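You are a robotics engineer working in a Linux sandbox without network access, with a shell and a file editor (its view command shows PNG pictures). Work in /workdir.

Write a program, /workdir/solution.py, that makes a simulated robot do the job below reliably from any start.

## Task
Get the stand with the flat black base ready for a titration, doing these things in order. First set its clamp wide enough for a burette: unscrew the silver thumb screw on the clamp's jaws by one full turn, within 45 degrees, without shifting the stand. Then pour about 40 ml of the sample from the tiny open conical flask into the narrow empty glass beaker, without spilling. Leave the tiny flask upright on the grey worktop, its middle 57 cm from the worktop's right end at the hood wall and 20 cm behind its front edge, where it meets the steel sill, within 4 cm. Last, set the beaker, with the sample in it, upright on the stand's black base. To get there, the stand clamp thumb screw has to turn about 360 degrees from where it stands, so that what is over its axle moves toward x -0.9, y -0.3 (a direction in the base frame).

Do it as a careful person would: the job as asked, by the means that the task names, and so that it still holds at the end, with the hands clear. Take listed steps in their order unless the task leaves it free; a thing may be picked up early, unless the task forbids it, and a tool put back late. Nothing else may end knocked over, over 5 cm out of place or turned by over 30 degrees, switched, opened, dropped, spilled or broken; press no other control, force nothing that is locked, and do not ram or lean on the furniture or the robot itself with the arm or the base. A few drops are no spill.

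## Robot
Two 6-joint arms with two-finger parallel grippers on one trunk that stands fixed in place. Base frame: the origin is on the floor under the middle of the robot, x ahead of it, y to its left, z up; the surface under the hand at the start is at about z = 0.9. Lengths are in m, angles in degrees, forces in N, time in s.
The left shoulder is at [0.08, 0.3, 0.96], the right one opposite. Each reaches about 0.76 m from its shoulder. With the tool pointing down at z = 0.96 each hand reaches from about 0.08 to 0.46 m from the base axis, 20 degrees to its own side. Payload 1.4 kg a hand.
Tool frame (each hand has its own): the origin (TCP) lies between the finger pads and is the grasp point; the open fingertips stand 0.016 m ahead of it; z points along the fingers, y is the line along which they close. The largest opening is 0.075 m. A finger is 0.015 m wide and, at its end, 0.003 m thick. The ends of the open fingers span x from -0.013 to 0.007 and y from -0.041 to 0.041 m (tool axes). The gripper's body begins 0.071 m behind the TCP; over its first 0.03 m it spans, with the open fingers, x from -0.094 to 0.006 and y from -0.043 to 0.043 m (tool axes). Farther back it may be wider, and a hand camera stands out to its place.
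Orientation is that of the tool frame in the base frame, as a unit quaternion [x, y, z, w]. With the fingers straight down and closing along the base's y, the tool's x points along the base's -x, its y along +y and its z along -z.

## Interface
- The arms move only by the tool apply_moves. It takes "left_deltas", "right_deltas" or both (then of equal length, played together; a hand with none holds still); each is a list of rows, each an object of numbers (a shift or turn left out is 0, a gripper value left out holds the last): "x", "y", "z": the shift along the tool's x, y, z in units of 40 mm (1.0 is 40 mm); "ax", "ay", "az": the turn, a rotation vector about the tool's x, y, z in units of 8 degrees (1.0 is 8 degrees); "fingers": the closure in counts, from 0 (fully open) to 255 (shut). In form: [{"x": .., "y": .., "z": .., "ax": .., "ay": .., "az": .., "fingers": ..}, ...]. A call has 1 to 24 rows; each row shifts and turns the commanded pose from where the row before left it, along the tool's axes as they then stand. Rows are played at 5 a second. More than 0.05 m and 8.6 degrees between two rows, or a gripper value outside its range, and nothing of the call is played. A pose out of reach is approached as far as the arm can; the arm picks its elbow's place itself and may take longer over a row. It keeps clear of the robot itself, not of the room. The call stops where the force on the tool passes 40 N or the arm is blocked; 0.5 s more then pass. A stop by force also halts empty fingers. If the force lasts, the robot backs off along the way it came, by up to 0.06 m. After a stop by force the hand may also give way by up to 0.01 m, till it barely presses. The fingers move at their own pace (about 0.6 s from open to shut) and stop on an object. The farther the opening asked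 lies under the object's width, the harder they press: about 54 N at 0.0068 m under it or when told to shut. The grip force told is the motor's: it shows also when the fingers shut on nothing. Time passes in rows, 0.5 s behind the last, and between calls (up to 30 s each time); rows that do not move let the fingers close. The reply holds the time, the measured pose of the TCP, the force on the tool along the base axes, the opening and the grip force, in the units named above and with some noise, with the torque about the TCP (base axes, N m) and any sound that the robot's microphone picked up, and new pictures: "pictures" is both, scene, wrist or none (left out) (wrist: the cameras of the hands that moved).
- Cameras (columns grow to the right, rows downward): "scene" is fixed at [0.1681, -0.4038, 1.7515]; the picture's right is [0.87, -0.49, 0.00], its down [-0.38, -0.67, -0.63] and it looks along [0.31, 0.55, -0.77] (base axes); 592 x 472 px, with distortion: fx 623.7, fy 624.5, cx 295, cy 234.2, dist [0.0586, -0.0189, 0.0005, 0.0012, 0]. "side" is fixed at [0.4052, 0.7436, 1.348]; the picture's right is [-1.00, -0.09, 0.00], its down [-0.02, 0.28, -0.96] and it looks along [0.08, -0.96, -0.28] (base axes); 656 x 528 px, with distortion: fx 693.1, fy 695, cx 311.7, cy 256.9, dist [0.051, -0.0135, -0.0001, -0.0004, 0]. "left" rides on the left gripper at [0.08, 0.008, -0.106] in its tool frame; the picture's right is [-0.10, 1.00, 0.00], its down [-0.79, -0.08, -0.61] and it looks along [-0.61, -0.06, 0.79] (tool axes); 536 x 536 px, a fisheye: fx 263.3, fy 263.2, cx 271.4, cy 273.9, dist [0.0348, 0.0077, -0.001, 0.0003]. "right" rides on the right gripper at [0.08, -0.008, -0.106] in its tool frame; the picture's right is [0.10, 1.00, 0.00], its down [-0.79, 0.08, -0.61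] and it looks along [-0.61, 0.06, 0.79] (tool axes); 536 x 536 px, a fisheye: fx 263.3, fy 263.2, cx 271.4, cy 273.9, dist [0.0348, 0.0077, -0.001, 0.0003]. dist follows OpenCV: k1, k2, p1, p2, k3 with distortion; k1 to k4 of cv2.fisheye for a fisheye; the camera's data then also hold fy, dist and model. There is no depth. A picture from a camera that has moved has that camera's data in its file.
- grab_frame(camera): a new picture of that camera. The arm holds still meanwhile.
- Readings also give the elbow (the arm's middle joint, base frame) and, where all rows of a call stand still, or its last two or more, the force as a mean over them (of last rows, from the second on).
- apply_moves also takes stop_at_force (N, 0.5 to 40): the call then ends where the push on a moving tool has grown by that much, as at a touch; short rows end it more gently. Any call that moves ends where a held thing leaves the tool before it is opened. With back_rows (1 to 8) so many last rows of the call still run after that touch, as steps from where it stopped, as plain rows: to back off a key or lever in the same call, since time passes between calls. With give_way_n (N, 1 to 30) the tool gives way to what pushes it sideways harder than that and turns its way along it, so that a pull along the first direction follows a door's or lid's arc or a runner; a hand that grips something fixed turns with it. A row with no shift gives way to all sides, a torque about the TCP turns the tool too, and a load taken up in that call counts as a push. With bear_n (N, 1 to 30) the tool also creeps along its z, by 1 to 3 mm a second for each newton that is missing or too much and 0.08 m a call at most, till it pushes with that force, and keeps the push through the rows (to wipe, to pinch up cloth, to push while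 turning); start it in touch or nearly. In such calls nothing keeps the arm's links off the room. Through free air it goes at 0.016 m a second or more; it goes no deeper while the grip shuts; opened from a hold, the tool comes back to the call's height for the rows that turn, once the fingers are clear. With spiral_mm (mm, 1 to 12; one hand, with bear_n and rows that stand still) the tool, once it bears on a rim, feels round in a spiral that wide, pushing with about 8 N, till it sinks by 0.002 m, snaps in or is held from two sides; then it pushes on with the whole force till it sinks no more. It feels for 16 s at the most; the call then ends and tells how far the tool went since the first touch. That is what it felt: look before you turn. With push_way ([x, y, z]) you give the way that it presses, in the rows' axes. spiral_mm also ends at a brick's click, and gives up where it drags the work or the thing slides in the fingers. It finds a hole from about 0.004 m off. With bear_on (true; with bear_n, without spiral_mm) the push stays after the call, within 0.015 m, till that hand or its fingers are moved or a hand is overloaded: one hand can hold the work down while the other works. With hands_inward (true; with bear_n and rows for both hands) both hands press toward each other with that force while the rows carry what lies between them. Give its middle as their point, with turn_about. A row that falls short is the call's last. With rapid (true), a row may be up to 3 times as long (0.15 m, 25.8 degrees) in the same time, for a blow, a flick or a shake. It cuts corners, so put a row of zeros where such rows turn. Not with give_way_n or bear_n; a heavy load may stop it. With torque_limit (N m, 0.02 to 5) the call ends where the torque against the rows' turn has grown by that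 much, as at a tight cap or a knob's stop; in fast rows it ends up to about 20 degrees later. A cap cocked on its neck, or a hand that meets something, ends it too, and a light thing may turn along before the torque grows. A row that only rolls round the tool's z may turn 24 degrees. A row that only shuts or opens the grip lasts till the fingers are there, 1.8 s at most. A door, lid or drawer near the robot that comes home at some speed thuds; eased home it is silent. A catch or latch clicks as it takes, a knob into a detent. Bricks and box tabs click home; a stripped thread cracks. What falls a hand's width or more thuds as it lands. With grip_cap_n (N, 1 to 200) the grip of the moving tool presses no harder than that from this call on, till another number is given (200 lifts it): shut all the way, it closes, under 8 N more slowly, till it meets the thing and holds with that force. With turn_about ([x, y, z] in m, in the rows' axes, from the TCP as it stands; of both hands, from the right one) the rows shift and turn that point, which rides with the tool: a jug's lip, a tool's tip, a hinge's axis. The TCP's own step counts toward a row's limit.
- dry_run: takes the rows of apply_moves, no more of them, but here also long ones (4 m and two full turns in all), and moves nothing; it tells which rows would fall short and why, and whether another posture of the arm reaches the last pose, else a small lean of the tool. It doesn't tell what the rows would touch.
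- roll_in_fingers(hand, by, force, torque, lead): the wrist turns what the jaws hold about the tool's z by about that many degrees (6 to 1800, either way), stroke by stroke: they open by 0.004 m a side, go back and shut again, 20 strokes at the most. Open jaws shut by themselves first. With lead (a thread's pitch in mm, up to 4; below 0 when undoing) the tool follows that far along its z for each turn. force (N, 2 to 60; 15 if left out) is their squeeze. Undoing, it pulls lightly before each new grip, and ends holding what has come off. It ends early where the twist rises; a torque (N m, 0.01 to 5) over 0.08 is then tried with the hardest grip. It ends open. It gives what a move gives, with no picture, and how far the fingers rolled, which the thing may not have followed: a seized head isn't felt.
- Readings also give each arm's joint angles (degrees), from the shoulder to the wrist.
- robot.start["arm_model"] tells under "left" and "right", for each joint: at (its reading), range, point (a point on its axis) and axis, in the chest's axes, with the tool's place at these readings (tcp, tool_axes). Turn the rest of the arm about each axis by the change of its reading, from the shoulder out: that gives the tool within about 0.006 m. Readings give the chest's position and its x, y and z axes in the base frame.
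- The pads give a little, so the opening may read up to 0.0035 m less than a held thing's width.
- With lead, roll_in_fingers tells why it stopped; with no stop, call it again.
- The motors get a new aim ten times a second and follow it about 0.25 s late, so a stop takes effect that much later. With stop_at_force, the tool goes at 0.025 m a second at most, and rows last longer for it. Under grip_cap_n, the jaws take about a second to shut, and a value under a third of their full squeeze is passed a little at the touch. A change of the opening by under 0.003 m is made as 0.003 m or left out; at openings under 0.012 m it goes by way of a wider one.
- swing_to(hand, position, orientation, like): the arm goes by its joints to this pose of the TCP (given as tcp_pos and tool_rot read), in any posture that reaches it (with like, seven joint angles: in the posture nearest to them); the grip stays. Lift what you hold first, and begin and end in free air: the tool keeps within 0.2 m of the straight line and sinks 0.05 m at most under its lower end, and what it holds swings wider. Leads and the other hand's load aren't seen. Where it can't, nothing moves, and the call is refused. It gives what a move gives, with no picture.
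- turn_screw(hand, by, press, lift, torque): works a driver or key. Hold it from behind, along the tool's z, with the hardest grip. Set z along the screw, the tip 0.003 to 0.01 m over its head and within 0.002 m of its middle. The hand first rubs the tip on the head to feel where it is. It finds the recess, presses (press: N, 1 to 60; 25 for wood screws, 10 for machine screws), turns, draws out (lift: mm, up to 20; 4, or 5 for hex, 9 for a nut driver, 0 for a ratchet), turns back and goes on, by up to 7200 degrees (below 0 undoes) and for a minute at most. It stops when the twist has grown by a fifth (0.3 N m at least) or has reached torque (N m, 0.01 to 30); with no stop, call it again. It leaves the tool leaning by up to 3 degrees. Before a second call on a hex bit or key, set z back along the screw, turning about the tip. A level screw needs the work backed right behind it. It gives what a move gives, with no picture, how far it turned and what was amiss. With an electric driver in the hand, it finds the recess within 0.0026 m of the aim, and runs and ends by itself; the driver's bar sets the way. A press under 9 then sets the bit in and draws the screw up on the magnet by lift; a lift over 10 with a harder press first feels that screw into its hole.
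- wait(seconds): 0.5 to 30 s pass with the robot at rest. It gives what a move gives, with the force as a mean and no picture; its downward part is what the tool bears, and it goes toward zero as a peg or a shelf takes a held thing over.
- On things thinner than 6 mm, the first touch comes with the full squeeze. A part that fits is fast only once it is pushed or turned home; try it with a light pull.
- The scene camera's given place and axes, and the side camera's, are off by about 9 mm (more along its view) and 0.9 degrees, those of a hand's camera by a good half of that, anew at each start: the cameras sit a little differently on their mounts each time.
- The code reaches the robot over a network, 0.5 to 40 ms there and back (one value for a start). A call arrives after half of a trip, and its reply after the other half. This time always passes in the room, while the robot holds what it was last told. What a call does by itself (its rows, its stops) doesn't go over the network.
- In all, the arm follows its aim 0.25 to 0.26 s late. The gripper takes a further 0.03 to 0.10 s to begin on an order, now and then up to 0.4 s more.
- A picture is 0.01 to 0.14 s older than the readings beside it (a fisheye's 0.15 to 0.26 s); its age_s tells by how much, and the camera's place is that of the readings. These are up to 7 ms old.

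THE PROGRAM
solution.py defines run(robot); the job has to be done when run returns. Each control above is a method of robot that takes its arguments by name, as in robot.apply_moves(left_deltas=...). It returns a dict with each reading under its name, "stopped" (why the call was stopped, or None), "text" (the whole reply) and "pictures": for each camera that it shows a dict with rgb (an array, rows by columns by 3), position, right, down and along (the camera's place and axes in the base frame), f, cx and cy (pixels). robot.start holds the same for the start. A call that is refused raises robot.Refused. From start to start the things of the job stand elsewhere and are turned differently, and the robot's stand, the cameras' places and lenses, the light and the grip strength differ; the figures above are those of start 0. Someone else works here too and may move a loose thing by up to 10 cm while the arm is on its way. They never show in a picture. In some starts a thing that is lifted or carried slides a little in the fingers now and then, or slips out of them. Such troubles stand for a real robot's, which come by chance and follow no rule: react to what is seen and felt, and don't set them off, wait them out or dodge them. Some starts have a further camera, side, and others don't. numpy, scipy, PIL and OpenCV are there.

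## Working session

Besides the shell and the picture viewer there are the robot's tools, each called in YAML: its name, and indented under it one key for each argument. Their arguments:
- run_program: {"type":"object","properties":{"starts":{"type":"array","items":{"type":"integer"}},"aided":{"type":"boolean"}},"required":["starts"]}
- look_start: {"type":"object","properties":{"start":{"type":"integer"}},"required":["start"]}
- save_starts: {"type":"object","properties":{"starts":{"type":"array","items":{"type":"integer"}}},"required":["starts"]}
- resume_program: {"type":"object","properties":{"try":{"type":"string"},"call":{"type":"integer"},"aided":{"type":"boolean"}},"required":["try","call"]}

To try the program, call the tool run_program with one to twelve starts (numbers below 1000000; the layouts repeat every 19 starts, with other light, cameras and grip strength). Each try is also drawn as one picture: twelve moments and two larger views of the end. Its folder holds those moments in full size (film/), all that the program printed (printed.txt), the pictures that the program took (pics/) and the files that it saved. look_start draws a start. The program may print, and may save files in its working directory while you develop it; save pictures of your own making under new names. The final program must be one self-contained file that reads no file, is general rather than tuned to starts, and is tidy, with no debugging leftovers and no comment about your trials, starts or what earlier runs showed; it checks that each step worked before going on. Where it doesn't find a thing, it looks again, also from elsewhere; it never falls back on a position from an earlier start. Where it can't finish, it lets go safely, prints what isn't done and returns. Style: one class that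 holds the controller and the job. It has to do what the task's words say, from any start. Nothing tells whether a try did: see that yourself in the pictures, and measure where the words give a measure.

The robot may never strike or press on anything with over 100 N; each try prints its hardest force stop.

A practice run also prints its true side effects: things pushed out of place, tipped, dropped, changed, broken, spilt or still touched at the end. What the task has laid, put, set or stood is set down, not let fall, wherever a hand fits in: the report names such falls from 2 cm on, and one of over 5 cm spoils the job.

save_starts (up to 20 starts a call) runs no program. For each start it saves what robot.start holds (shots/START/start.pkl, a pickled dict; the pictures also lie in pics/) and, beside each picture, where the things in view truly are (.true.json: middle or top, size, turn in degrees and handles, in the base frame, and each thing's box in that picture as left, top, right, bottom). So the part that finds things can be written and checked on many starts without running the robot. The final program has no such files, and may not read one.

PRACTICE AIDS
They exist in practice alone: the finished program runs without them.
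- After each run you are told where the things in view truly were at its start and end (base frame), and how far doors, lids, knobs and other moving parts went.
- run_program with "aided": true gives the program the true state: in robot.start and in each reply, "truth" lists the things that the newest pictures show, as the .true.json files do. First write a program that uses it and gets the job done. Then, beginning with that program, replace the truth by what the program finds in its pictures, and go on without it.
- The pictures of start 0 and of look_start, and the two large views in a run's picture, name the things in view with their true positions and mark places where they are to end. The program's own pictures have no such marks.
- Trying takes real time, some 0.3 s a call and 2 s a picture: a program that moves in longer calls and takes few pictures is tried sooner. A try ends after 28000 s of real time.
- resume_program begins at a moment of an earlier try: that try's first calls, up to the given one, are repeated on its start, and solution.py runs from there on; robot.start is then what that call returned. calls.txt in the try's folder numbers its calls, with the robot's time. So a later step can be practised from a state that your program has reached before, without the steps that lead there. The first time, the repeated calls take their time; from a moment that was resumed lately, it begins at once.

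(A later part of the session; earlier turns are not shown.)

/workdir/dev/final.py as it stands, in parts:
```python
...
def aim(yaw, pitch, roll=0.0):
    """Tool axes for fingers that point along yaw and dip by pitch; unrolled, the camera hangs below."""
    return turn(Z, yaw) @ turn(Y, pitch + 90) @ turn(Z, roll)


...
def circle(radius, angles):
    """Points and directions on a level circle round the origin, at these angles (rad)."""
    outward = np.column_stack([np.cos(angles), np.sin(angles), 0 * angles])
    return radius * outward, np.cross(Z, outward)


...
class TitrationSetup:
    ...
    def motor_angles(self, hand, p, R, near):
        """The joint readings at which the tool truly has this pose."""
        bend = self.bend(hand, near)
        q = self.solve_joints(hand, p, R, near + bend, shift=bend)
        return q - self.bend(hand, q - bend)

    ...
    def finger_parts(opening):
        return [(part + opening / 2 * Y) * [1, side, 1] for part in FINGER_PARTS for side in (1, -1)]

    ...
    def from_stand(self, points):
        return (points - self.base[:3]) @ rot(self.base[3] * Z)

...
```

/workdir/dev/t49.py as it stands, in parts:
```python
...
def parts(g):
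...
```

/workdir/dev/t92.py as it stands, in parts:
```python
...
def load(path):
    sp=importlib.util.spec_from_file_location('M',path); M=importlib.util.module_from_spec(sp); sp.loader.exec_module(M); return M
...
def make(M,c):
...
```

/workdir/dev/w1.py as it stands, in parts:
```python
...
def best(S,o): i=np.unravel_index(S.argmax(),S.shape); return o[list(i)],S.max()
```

```bash
cd /workdir/dev; sed -n 420,880p final.py
```

```text
    def droop(self, hand, q):
        """By how much the motors trail their command under what the hand carries."""
        p, _, points, axes = self.chain(hand, q)
        return self.arms[hand].load * JOINT_GIVE * np.cross(axes, p - points)[:, 2]

    def modelled_pose(self, hand, q):
        return self.chain(hand, q + self.bend(hand, q))[:2]

    def pose(self, hand):
        """Where the tool truly is: the readings, corrected by the calibration."""
        return self.modelled_pose(hand, self.exact_joints(hand))

    def motor_angles(self, hand, p, R, near):
        """The joint readings at which the tool truly has this pose."""
        bend = self.bend(hand, near)
        q = self.solve_joints(hand, p, R, near + bend, shift=bend)
        return q - self.bend(hand, q - bend)

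    def reaches(self, hand, poses, spare=-3.0):
        """Whether the arm gets through the poses with so many degrees to spare in each joint."""
        q, (low, high) = self.read_joints(hand), self.arms[hand].limits.T
        for pose in poses:
            try:
                q = self.motor_angles(hand, *pose, q)
            except Trouble:
                return False
            if np.degrees(np.minimum(q - low, high - q)).min() < spare:
                return False
        return True

    # ---- Motion

    def call(self, control, **arguments):
        reply = getattr(self.robot, control)(**arguments)
        self.reading.update(reply)
        return reply

    def play(self, hand, poses, **options):
        """Commands the poses, given as the motors read them, in rows. Tells whether all were played."""
        arm, steps = self.arms[hand], []
        p0, R0 = arm.command
        for p, R in poses:
            shift, twist = p - p0, rotvec(R0.T @ R)
            count = 1 + int(max(np.linalg.norm(shift) / 0.048, np.degrees(np.linalg.norm(twist)) / 8.4))
            for _ in range(count):
                row = np.r_[R0.T @ shift / 0.04, np.degrees(twist) / 8] / count
                p0, R0 = p0 + shift / count, R0 @ rot(twist / count)
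                steps.append((dict(zip(("x", "y", "z", "ax", "ay", "az"), map(float, row))), (p0, R0)))
        for first in range(0, len(steps), 24):
            rows, reached = zip(*steps[first:first + 24])
            reply = self.call("apply_moves", **{hand + "_deltas": list(rows)}, **options)
            if reply["stopped"] or "out of reach" in reply["text"]:
                arm.command = self.read_pose(hand)
                return False
            arm.command = reached[-1]
        return True

    def follow(self, hand, poses, **options):
        """Takes the tool through true poses. Each joint's command leads it by as much as friction holds it back."""
        arm, q, commands = self.arms[hand], self.exact_joints(hand), []
        lead = self.solve_joints(hand, *arm.command, q) - q - self.droop(hand, q)
        for p, R in poses:
            wanted = self.motor_angles(hand, p, R, q)
            q, lead = wanted, np.clip(lead + 4 * (wanted - q), -JOINT_LAG, JOINT_LAG)
            commands.append(self.chain(hand, np.clip(q + lead + self.droop(hand, q), *arm.limits.T))[:2])
        return self.play(hand, commands + commands[-1:], **options)

    def move(self, hand, p, R=None, speed=0.12, spin=24.0):
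        """Takes the tool straight to a true pose, starting and ending gently."""
        p0, R0 = self.pose(hand)
        R = R0 if R is None else R
        shares = eased(max(np.linalg.norm(p - p0) / speed, np.degrees(np.linalg.norm(rotvec(R0.T @ R))) / spin))
        if not self.follow(hand, between((p0, R0), (p, R), shares)):
            raise Trouble(f"the {hand} arm was stopped on its way")

    def approach(self, hand, before, p, R, within):
        """Comes to a pose from a place before it. Friction makes small corrections jerky, so a miss means a new run."""
        arm = self.arms[hand]
        for _ in range(3):
            if not self.reaches(hand, [(before + arm.allowance, R), (p + arm.allowance, R)]):
                arm.allowance = np.zeros(3)
            self.move(hand, before + arm.allowance, R)
            self.move(hand, p + arm.allowance, R, speed=0.035)
            miss = p - self.pose(hand)[0]
            arm.allowance = np.clip(arm.allowance + 0.6 * miss, -0.005, 0.005)
            if np.linalg.norm(miss) < within:
                break

    def park(self, hand):
        self.move(hand, np.array([0.25, 0.3 if hand == "left" else -0.3, 1.12]), aim(0, 55))

    def set_opening(self, hand, width, **options):
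        row = {"fingers": float(np.clip(255 * (1 - width / OPEN), 0, 255))}
        if self.call("apply_moves", **{hand + "_deltas": [row]}, **options)["stopped"]:
            self.arms[hand].command = self.read_pose(hand)
        return self.reading[hand + "_grip_width"]

    def grip(self, hand, force, narrowest=0.0):
        """Shuts the fingers with this force and tells how wide they stay."""
        width = self.set_opening(hand, narrowest, grip_cap_n=force)
        for _ in range(6):
            before, width = width, self.call("wait", seconds=0.5)[hand + "_grip_width"]
            if before - width < 0.0005 and self.reading[hand + "_grip_force"] > force / 2:
                break
        return width

    # ---- Cameras and calibration

    def camera_pose(self, hand, p, R):
        arm = self.arms[hand]
        return p + R @ (arm.mount[0] + arm.errors[15:]), R @ rot(arm.errors[12:15]) @ arm.mount[1]

    def modelled_eye(self, view):
        """The camera's pose for this picture by the arm's model alone."""
        return self.camera_pose(view.hand, *self.modelled_pose(view.hand, view.q))

    def look(self, hand):
        """A picture of the hand's camera, at its true place once the arms are calibrated."""
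        self.call("wait", seconds=0.5)
        view = make_view(self.call("grab_frame", camera=hand)["pictures"][hand])
        p, R = self.read_pose(hand)
        view.hand, view.q, view.opening = hand, self.exact_joints(hand), self.reading[hand + "_grip_width"]
        view.mount = R.T @ (view.p - p), R.T @ view.R
        if self.calibrated:
            view.p, view.R = self.modelled_eye(view)
            self.blank_hand(view)
        return view

    def view_from(self, hand, poses):
        """Pictures from those of the poses that the hand reaches."""
        views = []
        for pose in poses:
            if self.reaches(hand, between(self.pose(hand), pose, np.linspace(0.2, 1, 5))):
                self.move(hand, *pose)
                views.append(self.look(hand))
        return views

    @staticmethod
    def finger_parts(opening):
        return [(part + opening / 2 * Y) * [1, side, 1] for part in FINGER_PARTS for side in (1, -1)]

    def blank_hand(self, view):
        """Marks as unknown what the hand itself hides and what lies outside the lens's circle."""
        own = placed(view, *self.camera_pose(view.hand, np.zeros(3), np.eye(3)))
        rows, columns = np.indices(view.grey.shape)
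        hidden = (np.hypot(columns - view.c[0], rows - view.c[1]) > 1.13 * view.f[0]).astype(np.uint8)
        for corners in [GRIPPER_BODY] + self.finger_parts(view.opening):
            edges = np.linspace(corners[:, None], corners, 6).reshape(-1, 3)
            cv2.fillConvexPoly(hidden, cv2.convexHull(np.int32(np.round(project(own, edges)))), 1)
        view.grey = np.where(cv2.dilate(hidden, np.ones((3, 3))), np.float32("nan"), view.grey)

    def fit_fingers(self, hand, views):
        """Finds the camera's true mount from the fingers' outline; keeps it and its weight for the adjustment."""
        arm, spread = self.arms[hand], ERROR_SPREAD[12:]
        arm.mount = (np.mean([view.mount[0] for view in views], 0),
                     Rotation.from_matrix([view.mount[1] for view in views]).mean().as_matrix())
        image, corners = np.mean([view.grey for view in views], 0), FINGER_OUTLINE + OPEN / 2 * Y
        points, ways = joined([along_line(corners, 0.0015), along_line(corners[::-1] * [1, -1, 1], 0.0015)])

        def seen(guess):
            return placed(views[0], arm.mount[0] + guess[3:], rot(guess[:3]) @ arm.mount[1])

        def misses(guess, edges, normals, weights):
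            return np.r_[((project(seen(guess), points) - edges) * normals).sum(1) * weights, guess / spread]

        shifts = grid(*[span(0.024, 0.002)] * 3)
        outlines = trace(seen(np.zeros(6)), points - shifts[:, None], ways)
        error = np.r_[0, 0, 0, shifts[step_across(ndimage.gaussian_filter(image, 2), *outlines, 2).mean(1).argmax()]]
        for reach in (6, 3, 2):
            pixels, normals = trace(seen(error), points, ways)
            edges, heights = snap_to_edges(image, pixels, normals, reach)
            fit = optimize.least_squares(misses, error, loss="soft_l1", x_scale=spread,
                                         args=(edges, normals, np.minimum(heights / 25, 1) / 0.6))
            error = fit.x
        arm.errors[12:] = error
        arm.prior = np.r_[ERROR_MEAN[:12], error]
        arm.prior_weight = np.diag(ERROR_SPREAD ** -2.0)
        arm.prior_weight[12:, 12:] = fit.jac.T @ fit.jac

    def adjust(self, tolerance):
        """One Gauss-Newton step on the cameras' poses and both arms' errors. Tells how many matches agree.

        Matched rays should meet, each camera should lie where its arm puts it, and the errors should be likely."""
        views, size, agreeing = self.views, 6 * len(self.views) + 36, 0
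        normal, pull = np.zeros((size, size)), np.zeros(size)
        for a, b, matches in self.pairs:
            first, second = views[a].rays[matches[:, 0]] @ views[a].R.T, views[b].rays[matches[:, 1]] @ views[b].R.T
            base, planes = views[b].p - views[a].p, np.cross(first, second)
            scale = np.sqrt((np.cross(base, first) ** 2 + np.cross(base, second) ** 2).sum(1) + 0.05 * base @ base)
            misses, by_shift = planes @ base / scale, planes - np.outer(planes @ unit(base), unit(base))
            slope = np.hstack([np.cross(first, np.cross(second, base)), -by_shift,
                               np.cross(second, np.cross(base, first)), by_shift]) / scale[:, None]
            weights, block = 1 / (1 + (misses / tolerance) ** 2) ** 2, np.r_[6 * a:6 * a + 6, 6 * b:6 * b + 6]
            normal[np.ix_(block, block)] += slope.T @ (slope * weights[:, None]) / tolerance ** 2
            pull[block] += slope.T @ (misses * weights) / tolerance ** 2
            agreeing += weights.sum()
        columns = {hand: slice(size - 36 + 18 * k, size - 18 + 18 * k) for k, hand in enumerate(HANDS)}
        trust = np.repeat([1 / np.radians(0.15), 1 / 0.001], 3)
        for k, view in enumerate(views):
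            p, R, points, axes = self.chain(view.hand, view.q + self.bend(view.hand, view.q))
            eye, eye_axes = self.camera_pose(view.hand, p, R)
            by_joint = np.vstack([axes.T, np.cross(axes, eye - points).T])
            slope = np.zeros((6, size))
            slope[:, 6 * k:6 * k + 6] = np.eye(6)
            slope[:, columns[view.hand]] = -np.hstack([by_joint, by_joint * self.gravity_torques(view.hand, view.q),
                                                       np.kron(np.eye(2), R)])
            slope *= trust[:, None]
            normal += slope.T @ slope
            pull += slope.T @ (trust * np.r_[rotvec(view.R @ eye_axes.T), view.p - eye])
        for hand, arm in self.arms.items():
            normal[columns[hand], columns[hand]] += arm.prior_weight
            pull[columns[hand]] += arm.prior_weight @ (arm.errors - arm.prior)
        step = -np.linalg.solve(normal, pull)
        for view, change in zip(views, step.reshape(-1, 6)):
            view.p, view.R = view.p + change[3:], rot(change[:3]) @ view.R
        for hand, arm in self.arms.items():
            arm.errors = arm.errors + step[columns[hand]]
        return agreeing

    def tie_in(self, first, gate, tolerances):
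        """Matches the views from the first on with those before and adjusts all. Tells how many matches agree."""
        views = self.views
        self.pairs = [pair for pair in self.pairs if pair[1] < first] + [
            (a, b, match_features(views[a], views[b], gate)) for b in range(first, len(views))
            for a in range(b) if np.linalg.norm(views[a].p - views[b].p) > 0.02]
        return [self.adjust(tolerance) for tolerance in tolerances][-1]

    def calibrate(self, views):
        """Works out the errors of both arms and their cameras; further views make them finer near their poses."""
        first = len(self.views)
        self.views += views
        for view in views:
            describe(view)
        if not self.calibrated:
            for hand in HANDS:
                self.fit_fingers(hand, [view for view in views if view.hand == hand])
            for view in views:
                view.p, view.R = self.modelled_eye(view)
            self.tie_in(first, 0.16, np.geomspace(0.08, 0.004, 25))
        if self.tie_in(first, 0.025, np.geomspace(0.015, 0.003, 60)) < 500:
            raise Trouble("the hand cameras see too little to calibrate the arms")
        self.calibrated = True
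        for view in views:
            self.blank_hand(view)

    # ---- The stand and the worktop

    def on_stand(self, points):
        """Points given from the middle of the base's top, in the base frame of the robot."""
        return self.base[:3] + points @ rot(-self.base[3] * Z)

    def from_stand(self, points):
        return (points - self.base[:3]) @ rot(self.base[3] * Z)

    def on_ground(self, places):
        """The places, at the height of what lies under them: the stand's base or the worktop."""
        over_base = (np.abs(self.from_stand(places)) < BASE_TOP)[..., :2].all(-1, keepdims=True)
        return places * [1, 1, 0] + (self.base[2] - BASE_HEIGHT * ~over_base) * Z

    @staticmethod
    def base_outline(place, eye):
        """The outline of the stand's base from the eye; place is the middle of its top and its yaw."""
        axes, points, ways = rot(place[3] * Z), [], []
        for outward, way, reach in ((X, Y, 0.036), (Y, -X, 0.07), (-X, -Y, 0.036), (-Y, X, 0.07)):
            top, foot = (place[:3] + axes @ (outward * size - size * Z) for size in (BASE_TOP, BASE_FOOT))
            side_shows = (eye - top) @ np.cross(axes @ way, top - foot) > 0
            points.append((foot if side_shows else top) + np.outer(np.linspace(-reach, reach, 16), axes @ way))
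            ways.append(np.tile(axes @ way, (16, 1)))
        return np.vstack(points), np.vstack(ways)

    def fit_base(self, views, start):
        """Refines the base's place by its edges. Also tells which share of those in view was found."""
        place, slack = start, np.array([0.02, 0.02, 0.01, 0.1])

        def misses(guess, found):
            return np.concatenate([(guess - start) / slack] + [
                ((project(view, guess[:3] + local @ rot(-guess[3] * Z)) - edges) * normals).sum(1) * weights
                for view, local, edges, normals, weights in found])

        for reach in (8, 5, 3, 2):
            found, shown = [], 0
            for view in views:
                points, ways = self.base_outline(place, view.p)
                pixels, normals = trace(view, points, ways)
                edges, heights = snap_to_edges(view.grey, pixels, normals, reach)
                local = (points - place[:3]) @ rot(place[3] * Z)
                found.append((view, local, edges, normals, np.minimum(heights / 20, 1)))
                shown += np.isfinite(sample(view.grey, pixels)).sum()
            place = optimize.least_squares(misses, place, loss="cauchy", x_scale=slack, args=(found,)).x
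        return place, sum(weights.sum() for *_, weights in found) / max(shown, 30)

    def find_base(self, views):
        """Looks for a black plate of the base's size on the worktop. Gives its place, or None."""
        xs, ys, offsets = np.arange(0.25, 0.9, 0.004), np.arange(-0.6, 0.5, 0.004), span(0.14, 0.004)
        shade = np.log(np.nan_to_num(top_view(views, xs, ys, WORKTOP + 0.01).max(2), nan=80) + 10).astype(np.float32)
        cells, best = grid(offsets, offsets, [0]), (-np.inf, None)
        for yaw in np.radians(span(45, 3)):
            beyond = (np.abs(cells @ rot(yaw * Z)) - BASE_FOOT)[:, :2].max(1).reshape(len(offsets), -1)
            inside, around = beyond < -0.004, (beyond > 0.004) & (beyond < 0.02)
            contrast = cv2.filter2D(shade, -1, around / around.sum() - inside / inside.sum())
            i, j = np.unravel_index(contrast.argmax(), contrast.shape)
            best = max(best, (contrast[i, j], [xs[i], ys[j], WORKTOP + BASE_HEIGHT, yaw]))
        place, share = self.fit_base(views, np.array(best[1]))
        return place if best[0] > 0.4 and share > 0.4 else None

    def stand_shows(self, views, least_share):
        """Whether the views show the stand's base at its known place."""
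        place, share = self.fit_base(views, self.base)
        return share > least_share and np.linalg.norm(place[:2] - self.base[:2]) < 0.025

    def map_worktop(self, views):
        """Tells bare worktop by its hue and shade, as they are round the stand's base, and notes what stands on it.

        Gives the corner where its front edge meets its right end, or None."""
        xs, ys = self.base[0] + np.arange(-0.3, 0.3, MAP_CELL), self.base[1] + np.arange(-0.8, 0.5, MAP_CELL)
        level, layers = self.base[2] - BASE_HEIGHT, []
        cells = grid(xs, ys, [level]).reshape(len(xs), len(ys), 3)
        from_base = (np.abs(self.from_stand(cells)) - BASE_FOOT)[..., :2].max(2)
        for hand in HANDS:
            colours = np.log([top_view([view], xs, ys, level) + 10 for view in views if view.hand == hand])
            looks = np.stack([colours[..., 2] - colours[..., 0], colours.mean(3)], -1)
            layers += list(looks - np.nanmedian(looks[:, (from_base > 0.015) & (from_base < 0.05)], (0, 1)))
        hue, shade = np.moveaxis(np.ma.median(np.ma.masked_invalid(layers), 0).filled(1.0), 2, 0)
        odd = np.abs(ndimage.median_filter(hue, 3))
        bare = ndimage.binary_opening(odd < 0.035, np.ones((3, 3)))
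        rows = np.flatnonzero(bare[:, np.abs(ys - self.base[1]) < 0.25].mean(1) > 0.4)
        if len(rows) == 0:
            return None
        front = rows[0]
        right = np.argmax(bare[front:].sum(0) * MAP_CELL > 0.03)
        if right < 15 or (odd[front:, right - 15] < 1).mean() < 0.3:  # what lies beyond that end was not in view
            return None
        inside = (from_base > 0.025) & (cells[..., 0] > xs[front] + 0.007)  # the sill is no obstacle
        taken, dark = (ndimage.binary_opening(part & inside, np.ones((3, 3))) for part in (odd > 0.06, shade < -0.3))
        taken = ndimage.binary_closing(taken, np.ones((5, 5)))
        depths = ndimage.distance_transform_edt(taken, (MAP_CELL / 3, MAP_CELL))  # wide things count as tall
        heights = np.select([taken, dark, from_base < 0], [0.08 + 4 * depths, 0.07, 0.01])[::2, ::2]
        things = [cells[::2, ::2][heights >= height] + height * Z for height in np.arange(0.005, 0.4, 0.015)]
        self.surroundings = spatial.KDTree(np.vstack(things + [self.on_stand(STAND_PARTS)]))
        return cells[front, right]

    def survey(self):
        """Calibrates the arms and finds the stand and the worktop's corner, from other places if it must."""
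        for hand in HANDS:
            p = self.pose(hand)[0]
            self.move(hand, np.array([min(p[0], 0.33), p[1], 1.08]), aim(0, 65))
        for shift in ([0, 0, 0], [-0.03, 0.03, 0.04], [-0.05, -0.03, 0.02]):
            views = []
            for hand, side in zip(HANDS, (1, -1)):
                poses = [((row[:3] + shift) * [1, side, 1], aim(*row[3:] * [side, 1, side])) for row in SURVEY]
                views += self.view_from(hand, poses)
                self.park(hand)
            self.calibrate(views)
            self.base = self.find_base(views)
            self.corner = None if self.base is None else self.map_worktop(views)
            if self.corner is not None:
                return
        raise Trouble("the stand or the worktop's edges were not found")

    # ---- Seeing the thumb screw

    def screw_scores(self, view, angles, reach):
        """How well the clamp fits the picture, by its wing's angle and by its shift in half pixels (columns, rows).

        The fixed parts keep the fit from taking one of them for the wing."""
        axes = np.column_stack([np.cross(self.axle, Z), self.axle, Z])
        own = placed(view, (view.p - self.wing) @ axes, axes.T @ view.R)
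        bars = [bar_outline(bar[:6].reshape(2, 3), bar[6], own.p) for bar in CLAMP_BARS]
        fixed = outline_scores(own, joined([box_outline(*BOSS, np.eye(3), own.p), *bars]), reach)
        wings = [outline_scores(own, box_outline(np.zeros(3), WING, turn(Y, angle), own.p), reach) for angle in angles]
        return lenient(wings + lenient(fixed[None], 1.0, 0.03), 2.5, 0.012) / 2

    def locate_wing(self, views, reach):
        """Searches round the expected place for the wing. Gives its middle, its angle and how well it fits."""
        angles, shifts = np.arange(0, 180, 5), grid(*[span(reach, 0.0005)] * 3)
        total = np.zeros((len(angles), 1)) - 0.015 * (shifts ** 2).sum(1) / reach ** 2
        for view in views:
            moved = project(view, self.wing + shifts) - project(view, self.wing)
            pixels = np.ceil(np.abs(moved).max())
            columns, rows = np.int32(np.round(2 * (moved + pixels))).T
            total += self.screw_scores(view, angles, pixels)[:, columns, rows] / len(views)
        angle, shift = np.unravel_index(total.argmax(), total.shape)
        return self.wing + shifts[shift], angles[angle], total.max()

    def stray(self, view, angle):
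        """How far beside its known place a picture that looks along the axle shows the wing."""
        shifts, eye = grid(span(7, 0.5), span(7, 0.5)), view.p - self.wing
        scores = self.screw_scores(view, [angle], 7).ravel() - 0.001 * (shifts ** 2).sum(1)
        ray = view.R @ bearings(view, project(view, self.wing) + shifts[scores.argmax()])
        return eye - ray * (eye @ self.axle) / (ray @ self.axle)

    def survey_screw(self, refine=False):
        """Looks at the screw from afar and from near, and tells the wing's angle. Seeks the stand anew if it must.

        With refine, the pictures first make the calibration finer."""
        for again, reach in enumerate((0.008, 0.012, 0.012)):
            if again:
                self.leave_screw()
                self.survey()
                self.expect_screw()
            self.stand_by_screw()
            self.set_opening("right", OPEN)
            views = self.view_from("right", [self.screw_pose(rise, rise, 0.075, 80) for rise in (54, 76, 98)])
            if not self.stand_shows(views, 0.55):
                continue
            stations = np.linspace(self.stroke.angles[0], self.stroke.angles[-1], 3)
            for station in stations[::-1]:
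                self.move("right", *self.stroke_pose(station, 0.04))
                views.insert(0, self.look("right"))
            self.set_opening("right", WING_OPENING)
            if refine or again:
                self.calibrate(views)
            views = [placed(view, *self.modelled_eye(view)) for view in views]
            middle, angle, score = self.locate_wing(views, reach)
            if score > 0.45:
                self.wing = middle
                self.strays = np.column_stack([stations, [self.stray(view, angle) for view in views[:3]]])
                self.plan_stroke()
                return angle
        raise Trouble("the thumb screw was not found")

    # ---- Turning the thumb screw

    def screw_pose(self, angle, rise, back, slant=SLANT):
        """The tool's pose with the wing between its pads, or drawn back from there along them.

        The hand stands rise degrees round the axle and is rolled so that the pads stand at the angle."""
        y = np.cross(self.axle, turn(self.axle, rise) @ Z)
        z = -turn(y, slant) @ self.axle
        roll = np.arctan(np.tan(np.radians(rise - angle)) / np.cos(np.radians(slant)))
        R = np.column_stack([np.cross(y, z), y, z]) @ rot(roll * Z)
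        middle = self.wing + [np.interp(angle, self.strays[:, 0], column) for column in self.strays.T[1:]]
        return middle - R @ WING_IN_TOOL + back * (turn(self.axle, angle) @ Z + 0.12 * self.axle), R

    def stroke_pose(self, angle, back=0.0, further=0.0):
        """The stroke's pose at this angle of the pads; further turns it on about the axle with no change of roll."""
        rise = np.interp(angle, self.stroke.angles, self.stroke.rises)
        return self.screw_pose(angle + further, rise + further, back - self.deeper)

    def expect_screw(self):
        """Takes the screw to be where the stand's place puts it."""
        self.axle = rot(self.base[3] * Z) @ np.cross(Z, SCREW_TOP_MOVES)
        self.wing, self.strays = self.on_stand(WING_ON_STAND), np.zeros((1, 4))
        self.plan_stroke()

    def plan_stroke(self):
        """Plans a stroke as long as the arm reaches: the pads' angles and the hand's rises from start to end."""
        def in_reach(angle, rise):
            poses = [self.screw_pose(angle, rise, back) for back in (0.04, -0.004)]
            return self.reaches("right", [(p + extra * X, R) for p, R in poses for extra in (0, 0.003)], spare=2.0)

        starts = [rise for rise in range(54, 70) if in_reach(LOWEST_PADS, rise)]
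        ends = [(angle, rise) for angle, rise in grid(range(110, 123, 2), range(89, 102, 2)) if in_reach(angle, rise)]
        if not starts or not ends:
            raise Trouble("the right hand does not reach round the thumb screw")
        last, top = max(ends)
        self.stroke = Record(angles=(41, top - 9, last), rises=(starts[0], top - 7, top))

    def stand_by_screw(self):
        self.move("right", *self.screw_pose(60, 60, 0.14, 80))
```

```bash
cd /workdir/dev; sed -n 880,1324p final.py
```

```text
    def leave_screw(self):
        self.set_opening("right", WING_OPENING)
        self.stand_by_screw()
        self.park("right")

    def make_stroke(self, angle, wanted):
        """Pinches the wing and turns it one stroke, by what is wanted at the most. Tells the least and most it went.

        A pinch swings the wing flat to the pads. Where it might swing either way, it is taken by its ends, and the
        fingers stay so wide that it cannot swing far."""
        angles, rises = self.stroke.angles, self.stroke.rises
        angle = (angle - angles[0] + WIDEST_SWING) % 180 + angles[0] - WIDEST_SWING
        by_ends = angle > angles[-1] - 10
        if by_ends:
            start = np.clip(angle - 90, LOWEST_PADS, angles[0])
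            swing, room, narrowest = 6, rises[-1] - rises[0], WING_SHORT
        else:
            start = max(angle, angles[0])
            swing, room, narrowest = start - angle, angles[-1] - start, 0.0

        def pose_after(sweep, back=0.0):
            return self.stroke_pose(start, back, sweep) if by_ends else self.stroke_pose(start + sweep, back)

        self.approach("right", pose_after(0, 0.025)[0], *pose_after(0), within=0.003)
        held, gone = self.grip("right", WING_FORCE, narrowest) > narrowest + 0.0015, 0.0
        if held:
            whole = np.clip(wanted - swing, 1, room)
            sweeps = whole * eased(1.5 + whole / 20)
            self.follow("right", [pose_after(sweep) for sweep in sweeps], torque_limit=0.6)
            axes = self.pose("right")[1]
            gone = max(sweeps, key=lambda sweep: np.trace(pose_after(sweep)[1].T @ axes))
            self.call("wait", seconds=1.0)
        self.set_opening("right", WING_OPENING)
        self.move("right", *pose_after(gone, 0.025), speed=0.035)
        return swing * held, swing + gone

    def turn_wing(self):
        """Turns the screw stroke by stroke, and counts its turn by the wing's angle in the pictures."""
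        first = angle = self.survey_screw(refine=True)
        for _ in range(MOST_STROKES):
            if angle - first > FULL_TURN - 20:
                break
            least, most = self.make_stroke(angle, first + FULL_TURN - angle)
            before, angle = angle, nearest_half_turn(self.survey_screw(), angle + (least + most) / 2)
            if abs(angle - before) < 10:
                self.deeper = min(self.deeper + 0.002, 0.004)
        if abs(angle - first - FULL_TURN) > 40:
            raise Trouble(f"the thumb screw has turned by {angle - first:.0f} degrees")

    def unscrew_clamp(self):
        self.expect_screw()
        try:
            self.turn_wing()
            self.done.add(UNSCREW)
        finally:
            self.leave_screw()

    # ---- Seeing the glassware

    @staticmethod
    def glass_outline(glass, eye):
        """The silhouette and the rings of a glass, seen from the eye; all in the glass's own axes."""
        corners, ways = along_line(glass.profile, 0.003)
        slopes = ways[:, 0] / ways[:, 1]
        cosines = (corners[:, 0] + slopes * (eye[2] - corners[:, 1])) / np.hypot(eye[0], eye[1])
        radii, heights, slopes, cosines = np.array([*corners.T, slopes, cosines])[:, np.abs(cosines) < 1]
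        facing, points, ways = np.arctan2(eye[1], eye[0]), [], []
        for side in (1, -1):
            outward = circle(1.0, facing + side * np.arccos(cosines))[0]
            points.append(radii[:, None] * outward + np.outer(heights, Z))
            ways.append(unit(np.cross(outward - np.outer(slopes, Z), eye - points[-1])))
        for radius, height, reach in glass.rings:
            ring, along = circle(radius, facing + np.radians(span(reach, np.degrees(0.003 / radius))))
            points.append(ring + height * Z)
            ways.append(along)
        return np.vstack(points), np.vstack(ways)

    def glass_scores(self, glass, views, centres, shifts, blur):
        """Places round the centres, and how well the pictures show the glass standing at each of them."""
        scores = np.zeros((len(centres), len(shifts)))
        for view in views:
            maps = edge_maps(view, blur)
            last_spot = np.array(maps.shape[:0:-1]) - 1
            for score, centre in zip(scores, centres):
                points, ways = self.glass_outline(glass, view.p - centre)
                pixels, normals = trace(view, centre + points, ways)
                kinds = np.int32(np.round(np.arctan2(normals[:, 1], normals[:, 0]) * 12 / np.pi)) % 12
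                slopes = np.array([project(view, centre + points + 0.001 * axis) - pixels for axis in (X, Y, Z)]) * 1000
                spots = np.clip(pixels + np.tensordot(shifts, slopes, 1) + 1.5, 0, last_spot).astype(int)
                score += maps[kinds, spots[..., 1], spots[..., 0]].mean(1) / len(views)
        return (centres[:, None] + shifts).reshape(-1, 3), scores.ravel()

    def find_glass(self, glass, views, around, reach):
        """The glass's foot within reach of a place, and how well it fits there."""
        centres = self.on_ground(around + grid(span(reach, 0.021), span(reach, 0.021), [0]))
        for shifts, blur in ((grid(span(0.009, 0.003), span(0.009, 0.003), [0]), 1.2),
                             (grid(span(0.004, 0.0005), span(0.004, 0.0005), span(0.005, 0.001)), 0.6)):
            places, scores = self.glass_scores(glass, views, centres, shifts, blur)
            centres = places[scores.argmax()][None]
        return centres[0], scores.max()

    def sight(self, glass, view):
        """The glass's foot as the picture shows it, if its known place is in view. Raises Mishap where it is gone."""
        known = self.feet[glass.name]
        outline = project(view, known + self.glass_outline(glass, view.p - known)[0])
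        shown = np.isfinite(sample(view.grey, outline)).mean()
        if shown < 0.5:
            return known
        shifts = grid(span(0.005, 0.001), span(0.005, 0.001), span(0.002, 0.001))
        places, scores = self.glass_scores(glass, [view], known[None], shifts, 0.6)
        if scores.max() < self.least_likeness * shown:
            self.least_likeness *= 0.85  # so that a glass that merely shows poorly cannot halt the job
            raise Mishap(f"the {glass.name} is not where it was")
        return places[scores.argmax()]

    def note_slide(self, view):
        """Finds the held glass in the picture and notes how far it has slid down between the fingers."""
        (p, R), upright, edges = self.pose("left"), aim(0, self.held.pitch), self.held.hanging
        axes = R @ upright.T
        own = placed(view, (view.p - p - R @ self.hold) @ axes, axes.T @ view.R)
        places, scores = self.glass_scores(edges, [own], np.outer(np.arange(-6, 2), 0.005 * Z),
                                           grid(span(0.012, 0.002), span(0.006, 0.001), span(0.002, 0.001)), 1.0)
        firm, lower = places[:, 2] > -0.006, places[:, 2] < -0.0105
        if scores[lower].max() > scores[firm].max() + edges.lead:
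            self.hold, self.slid = self.hold + places[lower][scores[lower].argmax(), 2] * Z @ upright, True

    def check_glasses(self):
        """Sees to it that the glass at hand and the beaker are where they should be. Gives the picture."""
        view = self.look("left")
        if self.held:
            self.note_slide(view)
        elif self.reached_for is FLASK:
            self.sight(FLASK, view)
        if self.held is not BEAKER:
            self.sight(BEAKER, view)
        return view

    def check_firm(self):
        """Like check_glasses, for moves that need the held glass just where it was gripped."""
        view = self.check_glasses()
        if self.slid:
            raise Mishap(f"the {self.held.name} has slid in the fingers")
        return view

    def view_glassware(self, middle, distance):
        """Pictures of a place on the worktop from three sides, each from as steep and near as there is room."""
        views = []
        for yaw, steepest in ((-40, 48), (-16, 32), (4, 56)):
            for back, pitch in grid([0, 0.03, 0.06, 0.1], np.arange(steepest, 30, -4)):
                R = aim(yaw, pitch)
                p = middle + 0.04 * Z - R @ [0.05, 0, distance - 0.106] + back * unit([-0.7, 0.4, 0.6])
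                way = between(self.pose("left"), (p, R), np.linspace(0.3, 1, 8))
                if self.clearances(way, OPEN).min() > 0.015 and self.reaches("left", way[-1:], spare=10.0):
                    views += self.view_from("left", way[-1:])
                    break
        return views

    def survey_glassware(self):
        """Finds both glasses, from farther off if it must. Gives the pictures."""
        self.set_opening("left", OPEN)
        middle = self.on_ground(np.mean(list(self.feet.values()), 0))
        for distance in (0.22, 0.26, 0.3):
            views = self.view_glassware(middle, distance)
            if len(views) >= 2:
                self.calibrate(views)
                found = {glass.name: self.find_glass(glass, views, middle, 0.21) for glass in (FLASK, BEAKER)}
                if min(score for _, score in found.values()) > 0.16:
                    self.feet = {name: foot for name, (foot, _) in found.items()}
                    return views
            self.park("left")
        raise Trouble("the flask and the beaker were not both found standing")

    # ---- Handling the glassware

    def clearances(self, poses, opening, apart_from=None):
        """How far the left hand and what it holds keep from all else, at each of the poses."""
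        parts = [HAND_BULK] + self.finger_parts(opening)
        if self.held:
            for radius, height, _ in self.held.rings:
                ring = circle(radius, np.arange(12) * np.pi / 6)[0] + height * Z
                parts.append(self.hold + ring @ aim(0, self.held.pitch))
        places, axes = map(np.array, zip(*poses))
        points = places[:, None] + np.vstack(parts) @ axes.transpose(0, 2, 1)
        gaps = np.minimum(self.surroundings.query(points, distance_upper_bound=0.04)[0], 0.04)
        for glass in (FLASK, BEAKER):
            if glass is not self.held and glass is not apart_from:
                x, y, z = np.moveaxis(points - self.feet[glass.name], -1, 0)
                radii = np.interp(z, *glass.profile.T[::-1]) + 0.003
                gaps = np.minimum(gaps, np.maximum(np.hypot(x, y) - radii, z - glass.height))
        return gaps.min(1)

    def roomiest(self, choices, way_of, cost_of, opening, apart_from=None):
        """The choice whose way the left arm reaches with the most room and the least cost."""
        ways = [way_of(choice) for choice in choices]
        gaps = self.clearances([pose for way in ways for pose in way], opening, apart_from).reshape(len(ways), -1)
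        costs = (np.maximum(1 - gaps / 0.035, 0) ** 3).mean(1) + [cost_of(choice) for choice in choices]
        for index in np.argsort(costs):
            if gaps[index].min() > 0.004 and self.reaches("left", ways[index], spare=12.0):
                return choices[index]
        raise Trouble("the left hand has no room at the glassware")

    def glass_pose(self, glass, foot, yaw, out=0.0):
        """The tool's pose that holds the glass at this place, or that share of the way in short of it."""
        R, (back, up) = aim(yaw, glass.pitch), glass.way_in
        hold = self.hold if self.held else glass.in_tool - glass.grip_height * Z @ R
        return foot - R @ hold + out * (up * Z - back * aim(yaw, 0)[:, 2]), R

    def held_place(self):
        """Where the held glass's foot is, and the hand's yaw."""
        p, R = self.pose("left")
        return p + R @ self.hold, np.degrees(np.arctan2(R[1, 2], R[0, 2]))

    def check_grip(self):
        if abs(self.reading["left_grip_width"] - self.held.width) > 0.009 or "left the tool" in self.reading["text"]:
            name, self.held = self.held.name, None
            raise Mishap(f"the {name} is not between the fingers")

    def bear(self, poses):
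        """Takes the held glass through the poses."""
        arrived = self.follow("left", poses)
        self.check_grip()
        if not arrived:
            raise Mishap(f"the arm was stopped with the {self.held.name}")

    def take(self, glass):
        """Grips the glass and lifts it a little. Keeps an eye on the glassware on the way to it."""
        foot = self.feet[glass.name]

        def way_in(yaw):
            before, halfway, there = (self.glass_pose(glass, foot, yaw, out) for out in (1.0, 0.5, 0.0))
            over = np.r_[before[0][:2], foot[2] + 0.17], before[1]
            return [over, *between(over, before, [0.5]), before, halfway, there]

        heading = self.roomiest(np.arange(-60, 21, 5), way_in, lambda yaw: abs(yaw + 20) / 1000, glass.opening, glass)
        above, _, in_front, _, around = way_in(heading)
        self.set_opening("left", glass.opening)
        for pose in (above, in_front):
            self.move("left", *pose, speed=0.08)
            self.reached_for = glass
            self.check_glasses()
        self.approach("left", in_front[0], *around, within=0.004)
        self.check_glasses()
        self.grip("left", glass.force)
        (p, R), up = self.pose("left"), glass.grip_height * Z
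        self.held, self.slid = glass, False
        self.hold = (R.T @ (foot + up - p)) * [1, 0, 1] - up @ aim(0, glass.pitch)
        self.check_grip()
        self.arms["left"].load = glass.weight
        self.bear([self.glass_pose(glass, foot + share * CARRY_HEIGHT * Z, heading) for share in eased(1.2)])
        self.check_firm()

    def carry(self, goal, yaws):
        """Carries the held glass level to the goal, round what is in its way; the hand ends at one of the yaws.

        A route is that last yaw, the way's bulge in x and y, and how early the hand turns."""
        glass, (foot, yaw) = self.held, self.held_place()
        start = np.r_[foot[:2], goal[2], yaw]

        def way(route, shares):
            end = np.r_[goal, route[0]]
            bend = (start + end) / 2 + [route[1], route[2], 0, route[3] * (route[0] - yaw)]
            points = [(1 - s) ** 2 * start + 2 * s * (1 - s) * bend + s * s * end for s in shares]
            return [self.glass_pose(glass, point[:3], point[3]) for point in points]

        def cost(route):
            return abs(route[0] + 25) / 1000 + np.hypot(*route[1:3]) / 3 + abs(route[3]) / 100

        routes = grid(yaws, span(0.15, 0.05), span(0.15, 0.05), [-0.5, 0, 0.5])
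        best = self.roomiest(routes, lambda route: way(route, np.linspace(0.1, 1, 10)), cost, glass.width)
        length = np.linalg.norm(goal - foot) + np.hypot(*best[1:3]) / 2 + abs(best[0] - yaw) / 400
        parts = int(np.ceil(length / 0.07))
        for part in range(parts):
            foot, heading = self.held_place()
            if goal[2] - foot[2] > 0.008:
                self.bear([self.glass_pose(glass, foot + share * (goal - foot) * Z, heading) for share in eased(0.8)])
            self.bear(way(best, (part + eased(0.6 + length / parts / 0.04)) / parts))
            self.check_glasses()

    def set_down(self):
        """Lowers the held glass till something bears it, which shows as the hand lags behind its command."""
        glass, (foot, yaw) = self.held, self.held_place()
        for depth in np.arange(0, 0.07, 0.005):
            self.bear([self.glass_pose(glass, foot - (depth + 0.005 * share) * Z, yaw) for share in eased(0.6)])
            place = self.held_place()[0]
            lag, over = place[2] - foot[2] + depth + 0.005, place[2] - self.on_ground(place)[2]
            if lag > (0.006 if over < 0.007 else 0.013):
                self.arms["left"].load = 0.0
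                self.feet[glass.name] = place
                self.move("left", *self.pose("left"))
                return
        raise Trouble(f"nothing bears the {glass.name}")

    def withdraw(self):
        """Sets down what the left hand holds, opens it and draws it clear of the glassware."""
        if self.held:
            self.set_down()
        glass, self.reached_for, self.held, self.arms["left"].load = self.reached_for, None, None, 0.0
        if glass:
            self.set_opening("left", glass.opening)
            p, R = self.pose("left")
            p = p + glass.way_in[1] * Z - glass.way_in[0] * unit(R[:, 2] * [1, 1, 0])
            self.move("left", p, speed=0.05)
            self.move("left", np.r_[p[:2], max(p[2], self.base[2] + 0.15)], speed=0.08)

    def put(self, goal):
        """Carries the held glass to the goal and leaves it there."""
        yaws = [yaw for yaw in range(-60, 11, 10)
                if self.reaches("left", [self.glass_pose(self.held, goal + 0.09 * Z, yaw, 1.0)], spare=8.0)]
        self.carry(goal + CARRY_HEIGHT * Z, yaws or [-30])
        self.withdraw()

    def room_for_flask(self, places, flask_goal):
        """How much room to spare the flask has, on the beaker's left and at its goal, with the beaker at the places."""
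        beside = self.surroundings.query(places + POURING_LANE * Y / 2 + 0.06 * Z)[0] - POURING_LANE / 2
        return np.minimum(beside, np.linalg.norm(places - flask_goal, axis=-1) - 0.08)

    def make_room(self, flask_goal):
        """Sets the beaker on the nearest free place if it is in the flask's way. Tells whether it did."""
        flask, beaker = self.feet[FLASK.name], self.feet[BEAKER.name]
        places = self.on_ground(beaker + grid(span(0.12, 0.01), span(0.12, 0.01), [0]))
        free = places[(self.room_for_flask(places, flask_goal) > 0.012) & (self.surroundings.query(places)[0] > 0.05)
                      & (np.linalg.norm(places - flask, axis=1) > 0.09) & (places[:, 0] > self.corner[0] + 0.045)]
        if self.room_for_flask(beaker, flask_goal) > 0 or len(free) == 0:
            return False
        self.take(BEAKER)
        self.put(free[np.linalg.norm(free - beaker, axis=1).argmin()])
        return True

    # ---- Pouring

    def pour_pose(self, yaws, tilt):
        """The tool's pose that tips the flask sideways and a little forward, with its lip over the beaker.

        The hand keeps the first of the yaws while its camera hangs low, and then swings to the second."""
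        yaw = np.interp(tilt, (25, FIRST_TILT), yaws)
        way = aim(yaw - 60, 0)[:, 2]
        tipped = turn(np.cross(Z, way), tilt)
        before, height = (np.interp(tilt, LIP_WAY[:, 0], column) for column in LIP_WAY.T[1:])
        foot = self.feet[BEAKER.name] + height * Z - before * way - tipped @ (FLASK.height * Z + FLASK_LIP * way)
        R = tipped @ aim(yaw, FLASK.pitch)
        return foot - R @ self.hold, R

    def tip(self, yaws, tilt):
        start, self.tilt = self.tilt, tilt
        shares = eased(0.6 + abs(tilt - start) / 15)
        self.bear([self.pour_pose(yaws, start + share * (tilt - start)) for share in shares])

    def read_beaker(self):
        """How many ml the beaker is seen to hold. The liquid's surface shows as a greenish disc."""
        view = self.check_firm()
        foot, heights = self.sight(BEAKER, view), np.arange(0.0, 0.04, 0.00025)
        bands = np.log(ndimage.gaussian_filter(np.float32(view.rgb), (0.8, 0.8, 0)) + 5)
        tint = np.where(np.isnan(view.grey), np.nan, bands[..., 1] - bands[..., 0])
        near_side = circle(BEAKER_BORE, np.arctan2(*(view.p - foot)[1::-1]) + np.radians(span(55, 1.5)))[0]
        tints = sample(tint, project(view, foot + near_side + heights[:, None, None] * Z))
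        steps = 15 * np.nan_to_num(ndimage.gaussian_filter1d(tints, 6, axis=0, order=1)).mean(1)
        steps[np.abs(heights - 0.02) >= 0.013] = 0
        return np.interp(heights[steps.argmax()], *BEAKER_SCALE) if steps.max() > 0.012 else 0.0

    def pour(self):
        """Tips the flask step by step till the beaker shows the dose, and checks that with the flow stopped."""
        yaws = self.roomiest(grid(np.arange(-70, 21, 10), np.arange(-70, -9, 5)),
                             lambda pair: [self.pour_pose(pair, tilt) for tilt in np.linspace(0, LAST_TILT, 10)],
                             lambda pair: abs(pair[0] + 25) / 1000 + abs(pair[1] + 45) / 1000, FLASK.width, BEAKER)
        p, R = self.pour_pose(yaws, 0)
        self.carry(p + R @ self.hold, yaws[:1])
        self.tilt, farthest = 0.0, FIRST_TILT
        try:
            for tilt in (DRY_TILT / 2, DRY_TILT):
                self.check_firm()
                self.tip(yaws, tilt)
            self.poured = min(self.poured, self.read_beaker())
            while self.poured < DOSE - 6 and farthest < LAST_TILT:
                while self.poured < DOSE and farthest < LAST_TILT:
                    farthest += np.clip((DOSE + 2 - self.poured) / 5, 0.7, 3 if farthest < 85 else 2)
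                    self.tip(yaws, farthest)
                    self.call("wait", seconds=4.0 if self.poured else 2.0)
                    self.poured = self.read_beaker()
                self.tip(yaws, DRY_TILT)
                self.call("wait", seconds=1.0)
                self.poured = self.read_beaker()
        finally:
            if self.held:
                self.tip(yaws, 0)
        if self.poured < DOSE - 10:
            raise Trouble(f"the beaker shows only {self.poured:.0f} ml")
        self.done.add(POUR)

    # ---- The job

    def next_step(self):
        """Looks at the glassware and does the first step that is due. Tells whether all of them hold."""
        if not self.stand_shows(self.survey_glassware(), 0.35):
            self.survey()
        flask, beaker = self.feet[FLASK.name], self.feet[BEAKER.name]
        flask_goal, beaker_goal = self.corner + FLASK_FROM_CORNER, self.on_stand(BEAKER_ON_BASE)
        if POUR not in self.done or np.linalg.norm(flask - flask_goal) > 0.02:
            self.done.discard(PLACE_FLASK)
            if self.make_room(flask_goal):
                return False
            self.take(FLASK)
            if POUR not in self.done:
                self.pour()
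            self.put(flask_goal)
            return False
        self.done.add(PLACE_FLASK)
        if np.linalg.norm(beaker - beaker_goal) > 0.018:
            self.take(BEAKER)
            self.put(beaker_goal)
            return False
        self.done.add(PLACE_BEAKER)
        return True

    def serve_sample(self):
        """Pours the sample and places both glasses; after a mishap it looks again and goes on."""
        beside_stand = self.on_ground(self.base[:3] + 0.1 * Y)
        views = [view for view in self.views if view.hand == "left"][-len(SURVEY):]
        self.feet = {glass.name: self.find_glass(glass, views, beside_stand, 0.23)[0] for glass in (FLASK, BEAKER)}
        for _ in range(12):
            try:
                self.withdraw()
                if self.next_step():
                    return
            except Mishap as mishap:
                print(f"Beginning the step anew, since {mishap}.")
        raise Trouble("the glassware does not stay in the fingers or at its place")

    def attempt(self, *steps):
        """Does the steps in their order, till one of them fails."""
        try:
            for step in steps:
                step()
        except (Trouble, self.robot.Refused) as trouble:
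            print(f"Stopping, since {trouble}.")

    def work(self):
        self.attempt(self.survey, self.unscrew_clamp, self.serve_sample)
        self.attempt(self.withdraw, lambda: self.park("left"))
        undone = [step for step in STEPS if step not in self.done]
        print(f"Not done: {', '.join(undone)}." if undone else f"Done; the beaker shows about {self.poured:.0f} ml.")


def run(robot):
    TitrationSetup(robot).work()
```

```bash
cd /workdir/dev; export OMP_NUM_THREADS=1; cat > t110.py <<'E'
import sys,glob,pickle,numpy as np,t92
from types import SimpleNamespace as NS
M=t92.load(sys.argv[1])
for n in sys.argv[2:]:
    c=pickle.load(open(glob.glob(f'gc/*{n}.pkl')[0],'rb')); j=t92.make(M,c); rec=[]
    def follow(h,poses,**o):
        s=j
        for p,R in poses[::3]+poses[-1:]:
            s.q=s.motor_angles(h,p,R,s.q); parts=[M.HAND_BULK]+s.finger_parts(s.held.width if s.held else 0.06); names=['bulk']*len(M.HAND_BULK)+['finger']*sum(len(x) for x in parts[1:])
            if s.held:
                g=[s.hold+(M.circle(r,np.arange(24)*np.pi/12)[0]+z*M.Z)@M.aim(0,s.held.pitch) for r,z in s.held.profile]; parts+=g; names+=[s.held.name]*24*len(g)
            T=np.vstack(parts); P=s.from_stand(p+T@R.T); top=np.interp(P[:,0],[-0.107,-0.055],[0.02,0.085])
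            d=np.linalg.norm(np.maximum([-0.107-P[:,0],P[:,0]-0.14,0.276-P[:,1],P[:,2]-top],0),axis=0); i=d.argmin()
            fr=sys._getframe(); st=[]
            while fr: 
                if fr.f_code.co_name in('take','carry','tip','withdraw','put','make_room','pour'): st.append(fr.f_code.co_name)
                fr=fr.f_back
            rec.append((d[i],'/'.join(st[::-1]),s.held.name if s.held else '-',names[i],(T[i]*1000).round(),(P[i]*1000).round(),round(s.tilt)))
        return True
    j.follow=follow
    print(n,{k:(j.from_stand(v)*1000).round() for k,v in j.feet.items()})
    t92.job(M,j); best={}
    for r in rec:
        k=r[1:3]
        if k not in best or r[0]<best[k][0]: best[k]=r
    for k,r in best.items():
        if r[0]<0.02: print('   %.0f'%(1000*r[0]),*r[1:])
    print('   ',j.choice)
E
python3 t110.py final.py 300 281 269 272 292 264; python3 t110.py v23/final41.py 300 269 272
```

```text
300 {'flask': array([  3., 218., -20.]), 'beaker': array([-94., 157., -17.])}
   2 take - finger [  7.  53. -50.] [-50. 274.  84.] 0
   20 take flask finger [  7.  36. -50.] [-50. 256.  84.] 0
    [np.int64(-20), array([-30.,   0.,   0.,   0.]), np.int64(-5), array([-20, -45]), array([-20.,   0.,   0.,   0.]), array([-10.,   0.,   0.,   0.]), np.int64(-20), array([-20.,   0.,   0.,   0.])]
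281 {'flask': array([  4., 217., -21.]), 'beaker': array([-94., 156., -17.])}
   3 take - finger [  7.  53. -50.] [-49. 273.  83.] 0
    [np.int64(-20), array([-20.,   0.,   0.,   0.]), np.int64(-5), array([-20, -45]), array([-20.,   0.,   0.,   0.]), array([-10.,   0.,   0.,   0.]), np.int64(-20), array([-20.,   0.,   0.,   0.])]
269 {'flask': array([ -9., 215., -21.]), 'beaker': array([-79., 120., -17.])}
   0 take - finger [  7.  53. -50.] [-56. 277.  83.] 0
   16 take flask finger [  7.  36. -50.] [-58. 260.  83.] 0
    [np.int64(-10), array([-20, -45]), array([-20.,   0.,   0.,   0.]), array([-10.,   0.,   0.,   0.]), np.int64(-20), array([-20.,   0.,   0.,   0.])]
272 {'flask': array([  1., 227., -20.]), 'beaker': array([-86., 148., -14.])}
   0 take - finger [  7.  53. -50.] [-51. 284.  84.] 0
   9 take flask finger [  7.  36. -50.] [-51. 267.  84.] 0
   18 pour/carry flask flask [67. 32. 39.] [  3. 258.  20.] 0
    [np.int64(-20), array([-20.,   0.,   0.,   0.]), np.int64(-5), array([-20, -45]), array([-20.,   0.,   0.,   0.]), array([-10.,   0.,   0.,   0.]), np.int64(-20), array([-20.,   0.,   0.,   0.])]
292 {'flask': array([-41., 225., -20.]), 'beaker': array([-27., 122., -18.])}
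   10 take - finger [  7.  37. -13.] [-54. 266.  69.] 0
   19 take flask flask [70. 31. 31.] [-41. 257.  -7.] 0
    [np.int64(-15), array([-20, -45]), array([-20.,   0.,   0.,   0.]), array([ 0.  , -0.05,  0.05,  0.5 ]), np.int64(-20), array([-20.,   0.,   0.,   0.])]
264 {'flask': array([-26., 227., -21.]), 'beaker': array([-84., 127., -17.])}
   8 take - finger [  7.  37. -13.] [-54. 268.  89.] 0
   18 take flask flask [70. 31. 31.] [-29. 258.  -8.] 0
   19 pour/carry flask flask [70. 31. 31.] [-28. 257.  21.] 0
    [np.int64(-10), array([-20, -45]), array([-20.  ,   0.1 ,  -0.05,   0.  ]), array([-10.,   0.,   0.,   0.]), np.int64(-20), array([-20.,   0.,   0.,   0.])]
300 {'flask': array([  3., 218., -20.]), 'beaker': array([-94., 157., -17.])}
   0 take - finger [  7.  53. -50.] [-45. 278.  84.] 0
   15 take flask finger [  7.  36. -50.] [-47. 261.  84.] 0
   0 pour/carry flask flask [67. 32. 39.] [-39. 276.  21.] 0
   4 pour/tip flask flask [76. 27. 43.] [-65. 272.  73.] 50
   0 put/carry flask flask [69. 30. 49.] [-101.  276.   11.] 0
    [np.int64(-10), array([ 10, -45]), array([10.  ,  0.05,  0.05,  0.  ]), array([-20. ,   0. ,   0.1,  -0.5]), np.int64(-20), array([-20.,   0.,   0.,   0.])]
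269 {'flask': array([ -9., 215., -21.]), 'beaker': array([-79., 120., -17.])}
   0 take - finger [  7.  53. -50.] [-50. 281.  83.] 0
   12 take flask finger [  7.  36. -50.] [-54. 264.  83.] 0
    [np.int64(-15), array([-30, -45]), array([-30.,   0.,   0.,   0.]), array([-20. ,   0. ,   0. ,   0.5]), np.int64(-20), array([-20.,   0.,   0.,   0.])]
272 {'flask': array([  1., 227., -20.]), 'beaker': array([-86., 148., -14.])}
   0 take - finger [  7.  53. -50.] [-51. 284.  84.] 0
   9 take flask finger [  7.  36. -50.] [-51. 267.  84.] 0
   11 pour/carry flask flask [73. 28. 24.] [-86. 265.  24.] 0
   6 pour/tip flask flask [79. 27. 28.] [-85. 270.  44.] 50
   11 put/carry flask flask [73. 28. 24.] [-85. 265.  17.] 0
    [np.int64(-5), array([-30, -45]), array([-30.,   0.,   0.,   0.]), array([-20. ,   0. ,   0. ,   0.5]), np.int64(-20), array([-20.,   0.,   0.,   0.])]
```

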